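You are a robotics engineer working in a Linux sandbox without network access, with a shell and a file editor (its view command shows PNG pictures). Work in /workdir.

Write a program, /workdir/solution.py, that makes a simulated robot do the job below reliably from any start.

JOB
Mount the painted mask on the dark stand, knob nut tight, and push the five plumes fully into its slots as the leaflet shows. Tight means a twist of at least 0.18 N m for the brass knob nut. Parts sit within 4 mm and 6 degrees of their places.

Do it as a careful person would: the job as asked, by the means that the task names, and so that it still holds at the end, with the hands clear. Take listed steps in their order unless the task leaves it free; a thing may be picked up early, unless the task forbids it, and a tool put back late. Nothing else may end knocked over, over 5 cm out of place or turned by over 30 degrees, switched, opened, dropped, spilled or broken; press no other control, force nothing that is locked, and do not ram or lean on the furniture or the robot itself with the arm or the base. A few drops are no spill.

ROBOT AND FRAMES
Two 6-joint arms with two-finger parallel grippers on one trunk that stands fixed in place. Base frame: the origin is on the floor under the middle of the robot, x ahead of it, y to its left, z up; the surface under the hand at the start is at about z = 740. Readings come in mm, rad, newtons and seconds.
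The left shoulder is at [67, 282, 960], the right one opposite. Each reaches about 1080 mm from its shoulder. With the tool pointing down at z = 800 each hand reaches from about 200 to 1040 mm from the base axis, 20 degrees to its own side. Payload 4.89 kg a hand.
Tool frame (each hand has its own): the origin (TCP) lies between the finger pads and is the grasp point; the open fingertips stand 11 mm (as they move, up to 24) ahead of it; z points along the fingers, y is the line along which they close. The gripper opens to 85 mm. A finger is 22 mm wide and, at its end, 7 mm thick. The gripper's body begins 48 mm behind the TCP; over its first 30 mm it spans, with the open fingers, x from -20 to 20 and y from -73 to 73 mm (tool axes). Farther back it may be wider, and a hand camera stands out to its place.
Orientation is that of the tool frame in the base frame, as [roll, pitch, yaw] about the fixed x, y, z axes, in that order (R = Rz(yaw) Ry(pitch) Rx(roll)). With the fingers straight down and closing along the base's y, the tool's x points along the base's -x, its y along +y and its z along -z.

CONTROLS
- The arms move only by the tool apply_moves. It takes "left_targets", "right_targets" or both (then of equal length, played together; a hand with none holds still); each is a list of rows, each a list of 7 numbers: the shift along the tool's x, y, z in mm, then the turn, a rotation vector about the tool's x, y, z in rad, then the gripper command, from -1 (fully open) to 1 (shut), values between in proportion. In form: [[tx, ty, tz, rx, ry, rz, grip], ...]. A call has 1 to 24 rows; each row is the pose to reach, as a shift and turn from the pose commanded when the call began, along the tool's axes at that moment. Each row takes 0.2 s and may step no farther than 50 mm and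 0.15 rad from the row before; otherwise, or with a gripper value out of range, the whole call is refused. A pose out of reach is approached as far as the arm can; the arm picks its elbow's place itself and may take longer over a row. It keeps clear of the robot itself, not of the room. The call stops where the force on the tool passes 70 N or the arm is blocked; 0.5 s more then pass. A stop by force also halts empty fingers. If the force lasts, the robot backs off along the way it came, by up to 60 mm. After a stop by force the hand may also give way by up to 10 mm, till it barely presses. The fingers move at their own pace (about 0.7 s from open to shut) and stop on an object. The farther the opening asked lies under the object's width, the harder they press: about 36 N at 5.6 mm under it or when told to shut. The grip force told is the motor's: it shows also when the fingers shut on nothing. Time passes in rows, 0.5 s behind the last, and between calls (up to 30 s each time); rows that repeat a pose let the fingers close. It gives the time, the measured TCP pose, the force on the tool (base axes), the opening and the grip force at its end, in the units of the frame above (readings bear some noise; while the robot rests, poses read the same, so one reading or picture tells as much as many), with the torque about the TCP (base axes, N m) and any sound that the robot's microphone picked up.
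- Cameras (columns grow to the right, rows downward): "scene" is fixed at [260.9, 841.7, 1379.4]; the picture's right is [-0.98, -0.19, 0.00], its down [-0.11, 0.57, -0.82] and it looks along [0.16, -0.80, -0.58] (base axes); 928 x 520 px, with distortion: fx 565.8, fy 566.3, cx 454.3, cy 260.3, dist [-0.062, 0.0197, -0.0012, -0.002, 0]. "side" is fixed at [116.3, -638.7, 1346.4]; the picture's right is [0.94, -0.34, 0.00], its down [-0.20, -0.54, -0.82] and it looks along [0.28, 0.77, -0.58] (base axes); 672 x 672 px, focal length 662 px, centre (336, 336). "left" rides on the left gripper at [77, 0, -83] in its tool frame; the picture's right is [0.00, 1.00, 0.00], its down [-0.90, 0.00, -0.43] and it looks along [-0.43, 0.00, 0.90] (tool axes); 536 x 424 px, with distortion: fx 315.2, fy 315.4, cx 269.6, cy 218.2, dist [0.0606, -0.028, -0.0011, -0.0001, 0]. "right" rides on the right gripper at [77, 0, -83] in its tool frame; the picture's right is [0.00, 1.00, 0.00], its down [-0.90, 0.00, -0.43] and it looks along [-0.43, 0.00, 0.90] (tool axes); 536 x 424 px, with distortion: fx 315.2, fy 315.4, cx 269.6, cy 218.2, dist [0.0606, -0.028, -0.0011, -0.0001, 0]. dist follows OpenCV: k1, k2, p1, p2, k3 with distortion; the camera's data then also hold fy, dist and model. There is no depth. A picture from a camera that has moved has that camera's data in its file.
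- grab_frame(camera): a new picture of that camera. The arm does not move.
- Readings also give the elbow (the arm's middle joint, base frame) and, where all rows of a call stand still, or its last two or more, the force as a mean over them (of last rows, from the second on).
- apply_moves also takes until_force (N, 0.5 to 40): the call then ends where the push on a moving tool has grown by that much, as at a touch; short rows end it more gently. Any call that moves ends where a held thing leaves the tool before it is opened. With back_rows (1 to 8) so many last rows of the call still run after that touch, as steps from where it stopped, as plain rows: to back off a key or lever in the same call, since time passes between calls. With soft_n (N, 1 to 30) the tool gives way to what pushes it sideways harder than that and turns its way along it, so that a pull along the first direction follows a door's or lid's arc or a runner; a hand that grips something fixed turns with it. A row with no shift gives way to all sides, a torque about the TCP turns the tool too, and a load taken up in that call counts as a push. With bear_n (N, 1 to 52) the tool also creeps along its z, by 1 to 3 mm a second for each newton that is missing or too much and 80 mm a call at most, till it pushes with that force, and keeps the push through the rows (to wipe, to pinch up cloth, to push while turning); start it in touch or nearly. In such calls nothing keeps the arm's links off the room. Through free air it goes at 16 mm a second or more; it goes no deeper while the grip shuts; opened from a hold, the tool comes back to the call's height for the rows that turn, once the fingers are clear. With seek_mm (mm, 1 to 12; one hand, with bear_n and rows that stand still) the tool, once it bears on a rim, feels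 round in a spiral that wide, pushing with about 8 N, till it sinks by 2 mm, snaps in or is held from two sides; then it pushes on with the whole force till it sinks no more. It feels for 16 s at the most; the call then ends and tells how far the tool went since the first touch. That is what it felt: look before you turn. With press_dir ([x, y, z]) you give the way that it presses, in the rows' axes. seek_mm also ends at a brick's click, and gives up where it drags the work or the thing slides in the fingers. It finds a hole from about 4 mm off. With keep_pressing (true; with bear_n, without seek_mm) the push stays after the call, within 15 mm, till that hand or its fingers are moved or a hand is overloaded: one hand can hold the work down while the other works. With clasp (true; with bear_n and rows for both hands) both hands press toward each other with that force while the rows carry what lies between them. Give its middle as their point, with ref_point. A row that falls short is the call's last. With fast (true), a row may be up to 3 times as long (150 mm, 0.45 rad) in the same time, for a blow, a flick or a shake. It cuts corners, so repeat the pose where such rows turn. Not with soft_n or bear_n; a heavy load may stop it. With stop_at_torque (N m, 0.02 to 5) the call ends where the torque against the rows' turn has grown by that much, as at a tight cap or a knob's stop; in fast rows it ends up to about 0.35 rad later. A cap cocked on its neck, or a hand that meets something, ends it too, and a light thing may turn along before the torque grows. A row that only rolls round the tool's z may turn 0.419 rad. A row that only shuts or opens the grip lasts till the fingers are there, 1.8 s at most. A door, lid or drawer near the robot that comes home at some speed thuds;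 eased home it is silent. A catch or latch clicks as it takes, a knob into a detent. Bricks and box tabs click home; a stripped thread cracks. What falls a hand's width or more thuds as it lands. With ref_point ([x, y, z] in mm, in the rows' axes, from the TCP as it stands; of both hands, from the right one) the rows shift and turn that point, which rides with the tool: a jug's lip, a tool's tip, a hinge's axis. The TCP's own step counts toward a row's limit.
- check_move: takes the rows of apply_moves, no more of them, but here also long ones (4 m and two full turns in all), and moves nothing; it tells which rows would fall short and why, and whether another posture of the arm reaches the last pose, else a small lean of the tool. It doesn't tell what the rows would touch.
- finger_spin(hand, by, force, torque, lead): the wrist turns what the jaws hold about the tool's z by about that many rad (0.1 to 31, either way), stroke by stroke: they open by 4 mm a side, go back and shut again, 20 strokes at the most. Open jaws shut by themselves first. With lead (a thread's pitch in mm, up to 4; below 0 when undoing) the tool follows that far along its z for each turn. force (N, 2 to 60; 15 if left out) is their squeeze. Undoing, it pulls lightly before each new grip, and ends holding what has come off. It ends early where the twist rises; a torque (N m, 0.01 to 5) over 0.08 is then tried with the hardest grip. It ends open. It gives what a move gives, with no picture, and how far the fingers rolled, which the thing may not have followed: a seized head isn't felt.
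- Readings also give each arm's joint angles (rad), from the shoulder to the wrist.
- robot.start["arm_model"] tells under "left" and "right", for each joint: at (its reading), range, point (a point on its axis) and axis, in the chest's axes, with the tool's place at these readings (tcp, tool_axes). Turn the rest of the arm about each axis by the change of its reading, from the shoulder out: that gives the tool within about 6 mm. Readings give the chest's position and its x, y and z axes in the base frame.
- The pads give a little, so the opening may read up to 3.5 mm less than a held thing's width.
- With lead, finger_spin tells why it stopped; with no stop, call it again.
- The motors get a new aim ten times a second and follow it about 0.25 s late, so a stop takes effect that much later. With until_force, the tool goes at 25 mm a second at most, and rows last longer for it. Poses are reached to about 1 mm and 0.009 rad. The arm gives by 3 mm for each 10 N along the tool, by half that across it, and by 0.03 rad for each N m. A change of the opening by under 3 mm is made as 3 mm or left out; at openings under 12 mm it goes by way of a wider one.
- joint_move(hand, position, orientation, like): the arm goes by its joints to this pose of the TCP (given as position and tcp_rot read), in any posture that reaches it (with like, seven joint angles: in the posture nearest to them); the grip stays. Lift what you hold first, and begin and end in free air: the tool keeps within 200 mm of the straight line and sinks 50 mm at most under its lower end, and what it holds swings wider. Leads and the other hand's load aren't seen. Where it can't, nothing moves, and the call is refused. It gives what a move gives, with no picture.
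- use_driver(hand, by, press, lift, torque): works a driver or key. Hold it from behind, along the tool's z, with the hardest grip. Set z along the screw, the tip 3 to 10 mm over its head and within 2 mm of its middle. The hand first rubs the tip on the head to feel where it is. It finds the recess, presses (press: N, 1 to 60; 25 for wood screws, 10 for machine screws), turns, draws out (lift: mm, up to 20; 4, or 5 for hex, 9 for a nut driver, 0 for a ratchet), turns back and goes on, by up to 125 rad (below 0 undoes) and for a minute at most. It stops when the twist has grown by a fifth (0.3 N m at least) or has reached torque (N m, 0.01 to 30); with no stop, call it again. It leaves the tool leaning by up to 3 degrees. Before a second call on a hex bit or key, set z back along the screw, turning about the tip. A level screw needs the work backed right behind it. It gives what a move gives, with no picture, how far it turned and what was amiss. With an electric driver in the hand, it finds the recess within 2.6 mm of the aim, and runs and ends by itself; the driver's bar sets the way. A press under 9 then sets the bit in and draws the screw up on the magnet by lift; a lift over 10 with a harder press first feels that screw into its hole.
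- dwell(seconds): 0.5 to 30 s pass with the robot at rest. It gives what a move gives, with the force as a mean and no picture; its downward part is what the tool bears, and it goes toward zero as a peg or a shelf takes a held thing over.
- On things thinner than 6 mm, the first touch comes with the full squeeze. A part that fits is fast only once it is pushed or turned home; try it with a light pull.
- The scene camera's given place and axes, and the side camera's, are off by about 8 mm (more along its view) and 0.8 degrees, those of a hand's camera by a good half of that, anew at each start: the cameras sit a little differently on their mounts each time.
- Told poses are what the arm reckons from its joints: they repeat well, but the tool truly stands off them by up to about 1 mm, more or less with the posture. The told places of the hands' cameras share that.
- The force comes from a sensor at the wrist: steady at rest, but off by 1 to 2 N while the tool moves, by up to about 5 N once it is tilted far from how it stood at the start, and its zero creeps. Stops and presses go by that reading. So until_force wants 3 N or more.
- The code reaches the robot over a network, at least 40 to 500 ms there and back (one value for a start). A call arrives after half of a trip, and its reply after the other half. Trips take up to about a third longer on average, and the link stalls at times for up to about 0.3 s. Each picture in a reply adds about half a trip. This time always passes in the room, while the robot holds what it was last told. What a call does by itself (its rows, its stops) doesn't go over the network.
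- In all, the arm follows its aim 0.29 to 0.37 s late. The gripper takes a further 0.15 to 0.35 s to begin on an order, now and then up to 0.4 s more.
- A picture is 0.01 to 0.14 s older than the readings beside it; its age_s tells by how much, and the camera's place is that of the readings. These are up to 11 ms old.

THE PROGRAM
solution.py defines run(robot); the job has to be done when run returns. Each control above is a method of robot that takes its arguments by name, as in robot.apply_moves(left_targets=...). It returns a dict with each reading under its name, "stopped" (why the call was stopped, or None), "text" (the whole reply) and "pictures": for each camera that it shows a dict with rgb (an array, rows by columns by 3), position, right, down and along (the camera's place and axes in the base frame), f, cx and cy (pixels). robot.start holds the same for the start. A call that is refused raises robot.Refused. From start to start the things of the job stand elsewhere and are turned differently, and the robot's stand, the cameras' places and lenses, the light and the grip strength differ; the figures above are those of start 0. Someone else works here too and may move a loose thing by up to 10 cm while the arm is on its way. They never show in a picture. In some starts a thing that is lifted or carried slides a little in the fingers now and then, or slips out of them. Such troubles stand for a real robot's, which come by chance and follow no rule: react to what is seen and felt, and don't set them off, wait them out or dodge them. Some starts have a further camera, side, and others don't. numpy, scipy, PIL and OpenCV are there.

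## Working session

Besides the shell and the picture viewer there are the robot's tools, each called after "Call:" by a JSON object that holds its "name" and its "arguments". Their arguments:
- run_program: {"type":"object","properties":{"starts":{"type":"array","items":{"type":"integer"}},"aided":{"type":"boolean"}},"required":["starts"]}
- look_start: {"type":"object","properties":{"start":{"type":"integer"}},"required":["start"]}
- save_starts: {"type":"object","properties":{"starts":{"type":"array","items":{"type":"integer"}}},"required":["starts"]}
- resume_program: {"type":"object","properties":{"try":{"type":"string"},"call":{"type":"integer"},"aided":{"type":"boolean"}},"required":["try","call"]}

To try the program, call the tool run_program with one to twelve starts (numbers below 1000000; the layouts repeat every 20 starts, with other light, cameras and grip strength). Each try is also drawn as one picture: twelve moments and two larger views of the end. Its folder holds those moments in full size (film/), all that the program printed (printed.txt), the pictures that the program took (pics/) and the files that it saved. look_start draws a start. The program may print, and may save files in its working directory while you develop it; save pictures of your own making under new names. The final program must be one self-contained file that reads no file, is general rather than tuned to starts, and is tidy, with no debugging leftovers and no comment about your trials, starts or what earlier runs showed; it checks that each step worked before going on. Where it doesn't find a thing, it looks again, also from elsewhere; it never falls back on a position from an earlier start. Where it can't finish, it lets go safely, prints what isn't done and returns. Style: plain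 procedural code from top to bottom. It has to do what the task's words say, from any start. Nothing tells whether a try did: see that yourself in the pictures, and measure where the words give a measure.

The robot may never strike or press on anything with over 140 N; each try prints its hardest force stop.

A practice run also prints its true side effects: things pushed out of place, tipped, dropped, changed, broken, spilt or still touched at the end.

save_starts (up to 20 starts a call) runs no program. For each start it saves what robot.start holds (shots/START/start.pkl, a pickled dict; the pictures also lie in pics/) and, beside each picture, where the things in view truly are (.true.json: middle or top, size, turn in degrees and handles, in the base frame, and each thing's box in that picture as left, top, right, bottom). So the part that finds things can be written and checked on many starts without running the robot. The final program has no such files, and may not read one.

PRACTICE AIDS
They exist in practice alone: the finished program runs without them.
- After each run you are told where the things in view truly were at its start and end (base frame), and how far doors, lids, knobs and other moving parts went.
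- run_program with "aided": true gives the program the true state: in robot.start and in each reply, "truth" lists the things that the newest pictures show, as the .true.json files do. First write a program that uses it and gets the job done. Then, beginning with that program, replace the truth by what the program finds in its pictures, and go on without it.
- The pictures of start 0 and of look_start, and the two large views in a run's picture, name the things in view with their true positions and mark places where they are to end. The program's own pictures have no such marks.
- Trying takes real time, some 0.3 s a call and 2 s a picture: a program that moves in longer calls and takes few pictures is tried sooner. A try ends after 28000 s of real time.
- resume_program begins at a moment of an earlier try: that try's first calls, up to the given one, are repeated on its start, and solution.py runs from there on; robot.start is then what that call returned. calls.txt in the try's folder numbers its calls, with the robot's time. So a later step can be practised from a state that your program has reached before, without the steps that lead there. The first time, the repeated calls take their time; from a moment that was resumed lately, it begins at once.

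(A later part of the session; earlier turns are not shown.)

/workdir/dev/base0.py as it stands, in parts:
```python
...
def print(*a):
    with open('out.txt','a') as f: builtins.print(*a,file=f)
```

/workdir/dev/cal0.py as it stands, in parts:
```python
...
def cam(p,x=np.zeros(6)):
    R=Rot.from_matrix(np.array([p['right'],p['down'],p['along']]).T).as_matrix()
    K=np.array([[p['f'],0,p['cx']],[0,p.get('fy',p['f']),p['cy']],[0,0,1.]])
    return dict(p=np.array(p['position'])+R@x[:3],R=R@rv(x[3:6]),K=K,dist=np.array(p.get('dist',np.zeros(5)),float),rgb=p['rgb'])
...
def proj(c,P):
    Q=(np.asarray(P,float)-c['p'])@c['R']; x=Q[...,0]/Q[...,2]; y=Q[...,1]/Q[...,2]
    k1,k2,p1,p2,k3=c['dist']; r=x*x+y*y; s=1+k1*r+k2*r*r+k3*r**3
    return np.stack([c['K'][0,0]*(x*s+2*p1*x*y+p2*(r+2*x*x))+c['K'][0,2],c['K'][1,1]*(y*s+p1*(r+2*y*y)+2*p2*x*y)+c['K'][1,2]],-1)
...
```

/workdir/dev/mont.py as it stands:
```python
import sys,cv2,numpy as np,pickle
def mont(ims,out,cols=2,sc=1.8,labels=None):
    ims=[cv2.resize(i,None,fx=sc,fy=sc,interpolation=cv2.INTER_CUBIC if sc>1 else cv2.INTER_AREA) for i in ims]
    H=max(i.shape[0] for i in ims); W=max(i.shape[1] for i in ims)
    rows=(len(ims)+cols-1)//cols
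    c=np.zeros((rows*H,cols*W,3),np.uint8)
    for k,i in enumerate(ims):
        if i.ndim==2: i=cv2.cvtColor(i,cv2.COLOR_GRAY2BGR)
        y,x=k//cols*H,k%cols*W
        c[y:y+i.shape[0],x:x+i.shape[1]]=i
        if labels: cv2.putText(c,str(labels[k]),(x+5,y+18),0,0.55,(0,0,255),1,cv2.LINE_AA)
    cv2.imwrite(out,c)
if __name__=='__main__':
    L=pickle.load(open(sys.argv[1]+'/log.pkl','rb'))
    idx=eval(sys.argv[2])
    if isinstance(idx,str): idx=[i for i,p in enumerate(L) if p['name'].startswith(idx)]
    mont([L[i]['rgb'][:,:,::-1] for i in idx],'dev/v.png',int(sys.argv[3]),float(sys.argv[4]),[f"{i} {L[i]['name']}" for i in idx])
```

View /workdir/dev/v.png

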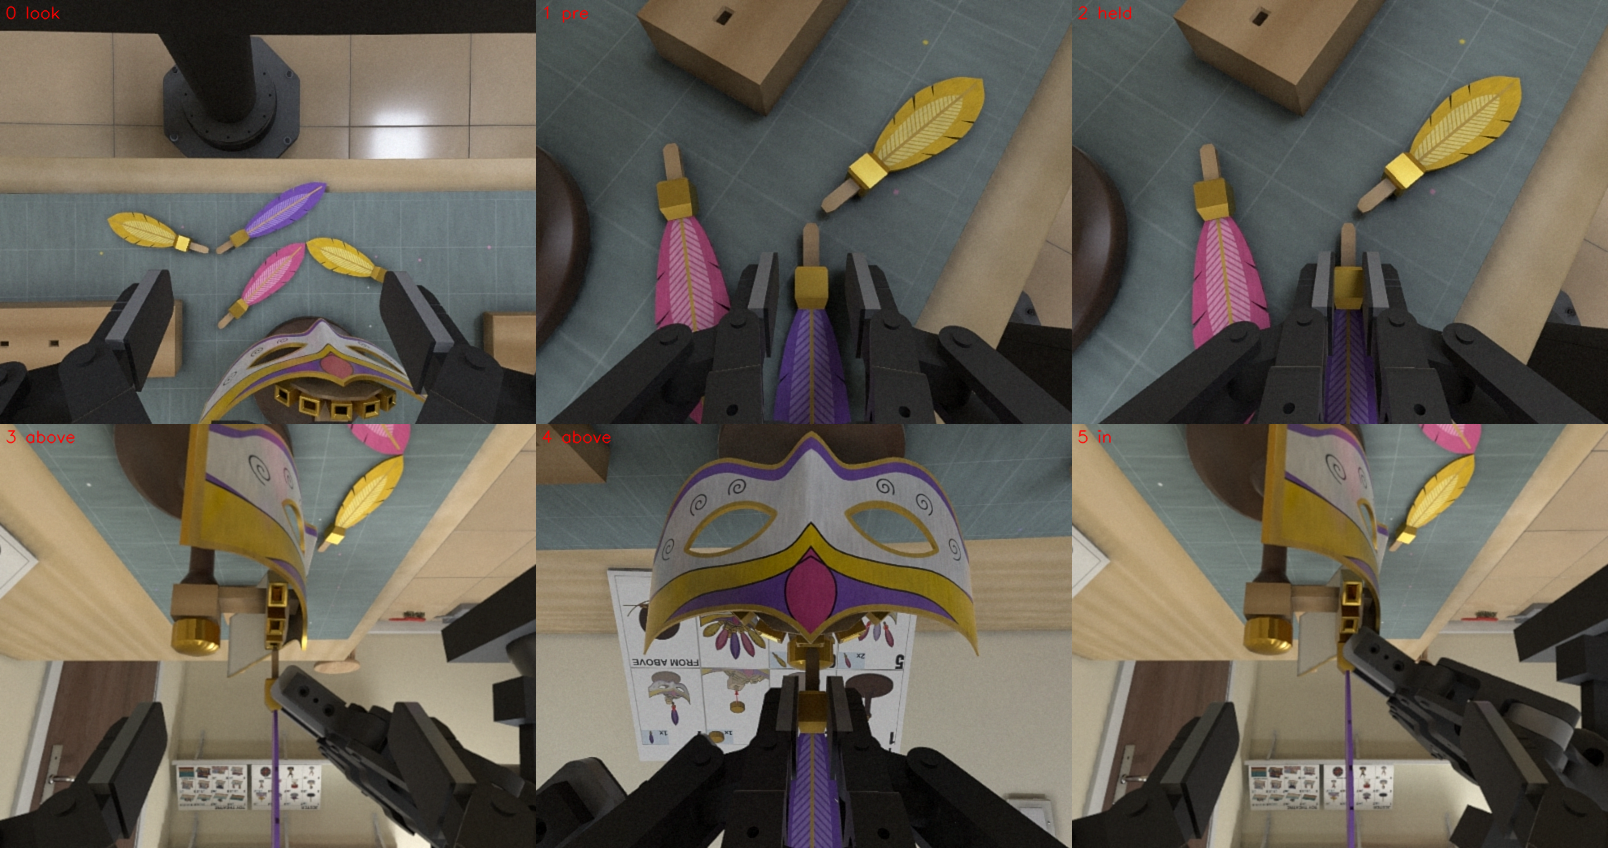

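```bash
cd /workdir && cat > dev/t3.py <<'E'
import sys; sys.path.insert(0,'dev')
from cal0 import *
from mont import mont
np.set_printoptions(precision=3,suppress=True,linewidth=200)
L=pickle.load(open('runs/003_start0/log.pkl','rb')); X=pickle.load(open('dev/cal_s0.pkl','rb'))['left']
M=[];E=[]
for p in L:
    h=p['cam']; c=cam(p); r=p['read']; R=Rot.from_euler('xyz',r[h+'_tcp_rot']).as_matrix(); M.append(np.r_[R.T@(c['p']-r[h+'_position']),(R.T@c['R'])[:,2]])
    q=r[h+'_joint angles']; s=1 if h=='left' else -1; ph=-s*q[0]; e=np.array([np.cos(ph),np.sin(ph),0]); n=np.array([-e[1],e[0],0]); z=np.array([0,0,1.]); th=q[1]+q[3]-q[4]
    d5=np.cos(th)*e-np.sin(th)*z; t=np.sin(q[5])*(-np.sin(th)*e-np.cos(th)*z)-s*np.cos(q[5])*n
    P=np.array([60,420*s,960])+425*(np.sin(q[1])*e+np.cos(q[1])*z)+392*(np.sin(q[1]+q[3])*e+np.cos(q[1]+q[3])*z)-s*127*n+100*d5+242*t
    x=-(np.cos(q[6])*d5+np.sin(q[6])*(-s*np.cross(t,d5)))
    E.append(np.r_[P-r[h+'_position'],t-R[:,2],x-R[:,0]])
print(np.mean(M,0),np.degrees(np.arctan2(-np.mean(M,0)[3],np.mean(M,0)[5])),np.std(M,0)); print(np.abs(E).max(0))
O=np.array([433,395.4,829.5])
xs,ys,zs=np.arange(-85,20,.5),np.arange(-100,101,1.),np.arange(-70,45,.5)
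from scipy.ndimage import map_coordinates
cs=[cam(L[i],X) for i in range(17)]; gs=[]
for c in cs:
    hsv=cv2.cvtColor(c['rgb'],cv2.COLOR_RGB2HSV).astype(float); gs.append(((hsv[...,0]>16)&(hsv[...,0]<35)&(hsv[...,1]>70)&(hsv[...,2]>90)).astype(float))
for y in list(range(0,30,5))+list(range(30,96,10))+[94]:
  o=[]
  for sg in (1,-1):
    A,B=np.meshgrid(xs,zs,indexing='ij'); P=np.stack([A,A*0+y*sg,B],-1)+O; acc=0
    for c,g in zip(cs,gs):
        uv=proj(c,P); acc=acc+map_coordinates(g,[uv[...,1],uv[...,0]],order=1)
    if y<45: acc[A>-53.5]=0
    acc=cv2.GaussianBlur(acc,(0,0),1.5); k=np.unravel_index(acc.argmax(),acc.shape); o+=[A[k],B[k],round(acc[k],1)]
  print(y,np.array(o))
ims=[]
L2=pickle.load(open('runs/002_start0/log.pkl','rb')); L6=pickle.load(open('runs/006_start12/log.pkl','rb'))
for c in [cam(L2[6],X),cam(L[7],X),cam(L[15],X),cam(L[13],X)]:
    Y,Z=np.meshgrid(np.arange(-110,110,.25),np.arange(45,-70,-.25)); P=np.stack([-66+Y**2/175,Y,Z],-1)+O
    uv=proj(c,P).astype(np.float32); im=cv2.remap(c['rgb'],uv[...,0],uv[...,1],cv2.INTER_CUBIC)[:,:,::-1].copy()
    for y in range(-100,101,20):
        for z in range(-60,41,20): cv2.circle(im,(int((y+110)*4),int((45-z)*4)),2,(0,0,255) if y and z else (0,255,0),-1)
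    ims.append(im)
mont(ims,'dev/v.png',2,1)
E
python3 dev/t3.py
```

```text
[ 76.819   0.805 -82.968  -0.43    0.      0.903] 25.48573995898768 [0.149 0.933 0.348 0.001 0.001 0.   ]
[5.902 7.416 0.706 0.003 0.002 0.001 0.002 0.002 0.003]
0 [-66.   33.   13.4 -66.   33.   13.4]
5 [-65.5  28.5  12.4 -65.5  29.   11.6]
10 [-65.   24.5  13.5 -65.   25.   11.8]
15 [-64.   22.5  13.2 -64.5  22.   12.3]
20 [-63.5  20.5  13.7 -63.5  20.5  11.3]
25 [-62.5  19.5  13.1 -62.5  19.5  13.3]
30 [-61.5  18.5  13.1 -61.   19.   13.5]
40 [-58.   18.5  13.6 -58.   18.5  12.4]
50 [-53.5  19.   14.  -53.5  19.   13.4]
60 [-48.   19.5  14.1 -47.5  20.   13.2]
70 [-41.   21.   14.  -40.5  22.   11.8]
80 [-32.   24.   14.  -31.5  24.5  11. ]
90 [-20.5  28.5  13.  -20.   29.   10.4]
94 [-15.5  30.5  11.6 -14.5  31.    9.9]
```

View /workdir/dev/v.png

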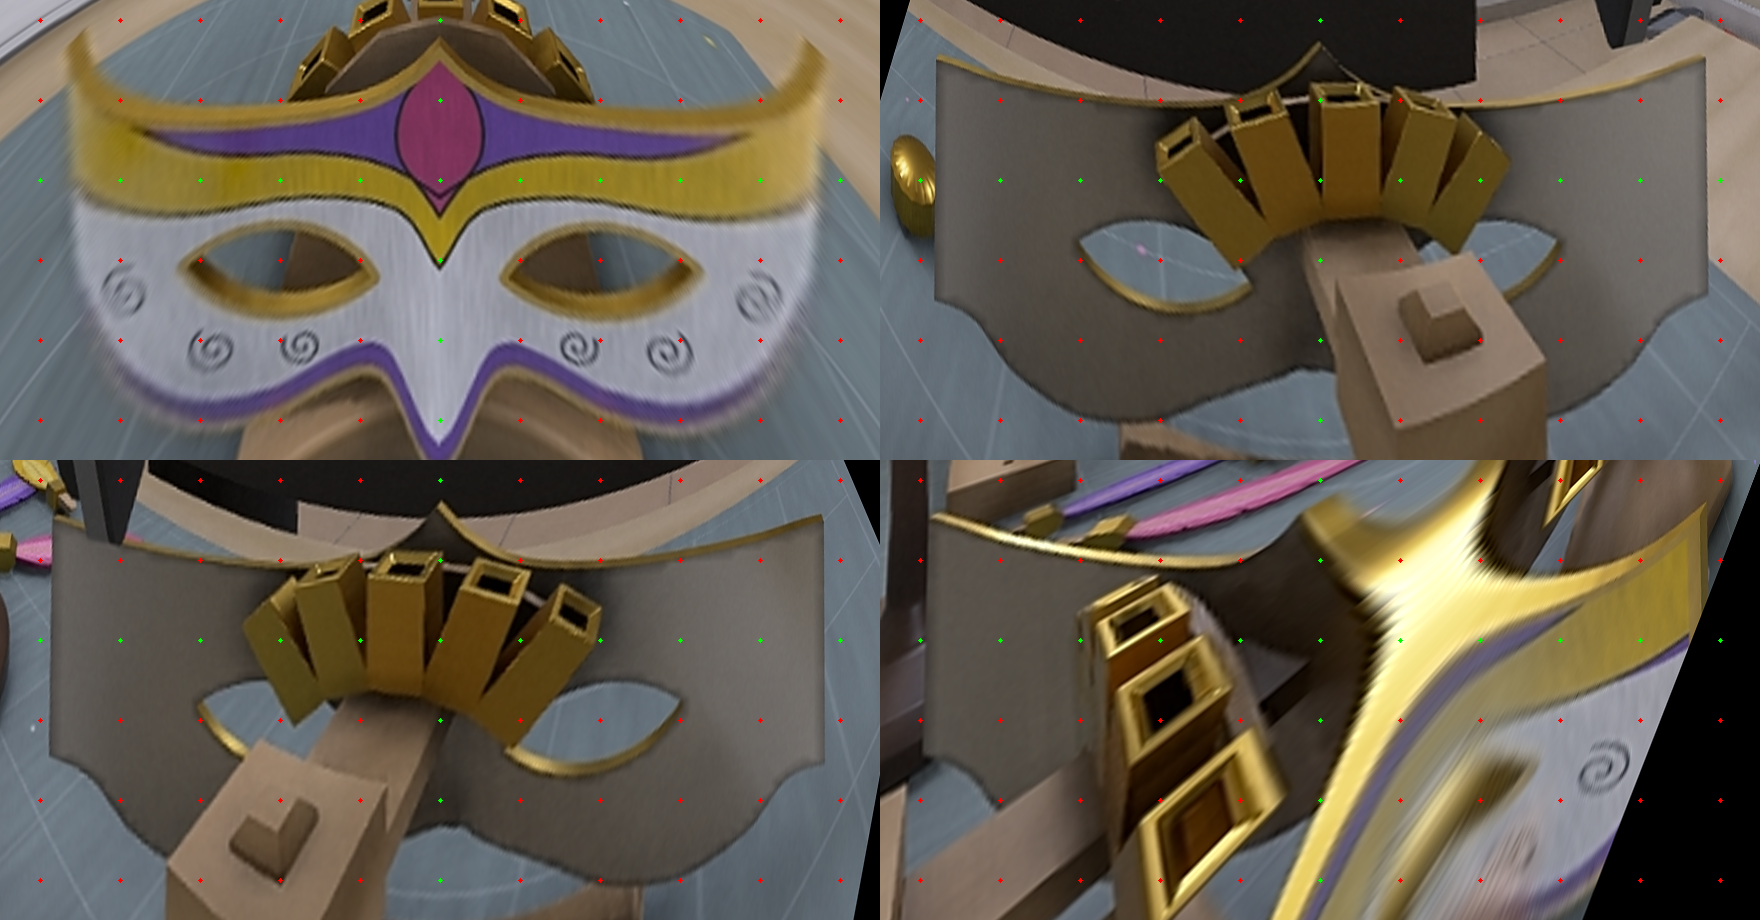

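```bash
cd /workdir && cat > dev/t4.py <<'E'
import sys; sys.path.insert(0,'dev')
from cal0 import *
np.set_printoptions(precision=3,suppress=True,linewidth=200)
L=pickle.load(open('runs/003_start0/log.pkl','rb'))
M={'left':[],'right':[]};E=[]
for p in L:
    h=p['cam']; c=cam(p); r=p['read']; R=Rot.from_euler('xyz',r[h+'_tcp_rot']).as_matrix(); M[h].append(np.r_[R.T@(c['p']-r[h+'_position']),(R.T@c['R'])[:,2]])
    q=r[h+'_joint angles']; s=1 if h=='left' else -1; ph=-s*q[0]; e=np.array([np.cos(ph),np.sin(ph),0]); n=np.array([-e[1],e[0],0]); z=np.array([0,0,1.]); th=q[1]+q[3]-q[4]
    d5=np.cos(th)*e-np.sin(th)*z; t=np.sin(q[5])*(-np.sin(th)*e-np.cos(th)*z)-s*np.cos(q[5])*n
    P=np.array([60,420*s,960])+425*(np.sin(q[1])*e+np.cos(q[1])*z)+392*(np.sin(q[1]+q[3])*e+np.cos(q[1]+q[3])*z)-s*134*n+100*d5+242*t
    E.append(np.r_[P-r[h+'_position']])
for h in M: print(np.mean(M[h],0),np.std(M[h],0))
print(np.abs(E).max(0))
for s in range(0,20,3):
    r=pickle.load(open(f'shots/{s}/start.pkl','rb'))
    for h in M:
        c=cam(r['pictures'][h]); R=Rot.from_euler('xyz',r[h+'_tcp_rot']).as_matrix(); print(s,h,R.T@(c['p']-r[h+'_position']),c['K'][[0,1,0,1],[0,1,2,2]],c['dist'],r['arm_model'][h]['point'][0])
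from mont import mont
mont([pickle.load(open(f'shots/{s}/start.pkl','rb'))['pictures'][h]['rgb'][:,:,::-1] for s in range(20) for h in M],'dev/v.png',8,0.4)
E
python3 dev/t4.py
```

```text
[ 76.826   1.316 -83.14   -0.43    0.      0.903] [0.146 0.157 0.159 0.001 0.001 0.   ]
[ 76.793  -0.854 -82.409  -0.43    0.      0.903] [0.156 0.121 0.159 0.001 0.    0.   ]
[0.832 0.616 0.706]
0 left [ 77.      1.099 -83.202] [315.2 315.4 269.6 218.2] [ 0.061 -0.028 -0.001 -0.     0.   ] [60.0, 420.0, 0.0]
0 right [ 77.2    -1.165 -82.6  ] [315.2 315.4 269.6 218.2] [ 0.061 -0.028 -0.001 -0.     0.   ] [60.0, -420.0, 0.0]
3 left [ 77.069   1.328 -83.047] [315.2 315.4 269.6 218.2] [ 0.061 -0.028 -0.001 -0.     0.   ] [60.0, 420.0, 0.0]
3 right [ 76.7    -1.18  -82.299] [315.2 315.4 269.6 218.2] [ 0.061 -0.028 -0.001 -0.     0.   ] [60.0, -420.0, 0.0]
6 left [ 77.001   0.922 -83.302] [315.2 315.4 269.6 218.2] [ 0.061 -0.028 -0.001 -0.     0.   ] [60.0, 420.0, 0.0]
6 right [ 76.9    -0.614 -82.501] [315.2 315.4 269.6 218.2] [ 0.061 -0.028 -0.001 -0.     0.   ] [60.0, -420.0, 0.0]
9 left [ 76.898   1.173 -83.301] [315.2 315.4 269.6 218.2] [ 0.061 -0.028 -0.001 -0.     0.   ] [60.0, 420.0, 0.0]
9 right [ 76.7    -0.802 -82.4  ] [315.2 315.4 269.6 218.2] [ 0.061 -0.028 -0.001 -0.     0.   ] [60.0, -420.0, 0.0]
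12 left [ 75.239   1.597 -80.252] [315.2 315.4 269.6 218.2] [ 0.061 -0.028 -0.001 -0.     0.   ] [60.0, 420.0, 0.0]
12 right [ 76.5    -0.797 -82.7  ] [315.2 315.4 269.6 218.2] [ 0.061 -0.028 -0.001 -0.     0.   ] [60.0, -420.0, 0.0]
15 left [ 76.835   0.977 -83.351] [315.2 315.4 269.6 218.2] [ 0.061 -0.028 -0.001 -0.     0.   ] [60.0, 420.0, 0.0]
15 right [ 76.801  -0.906 -82.501] [315.2 315.4 269.6 218.2] [ 0.061 -0.028 -0.001 -0.     0.   ] [60.0, -420.0, 0.0]
18 left [ 77.099   1.295 -83.199] [315.2 315.4 269.6 218.2] [ 0.061 -0.028 -0.001 -0.     0.   ] [60.0, 420.0, 0.0]
18 right [ 76.8    -1.18  -82.399] [315.2 315.4 269.6 218.2] [ 0.061 -0.028 -0.001 -0.     0.   ] [60.0, -420.0, 0.0]
```

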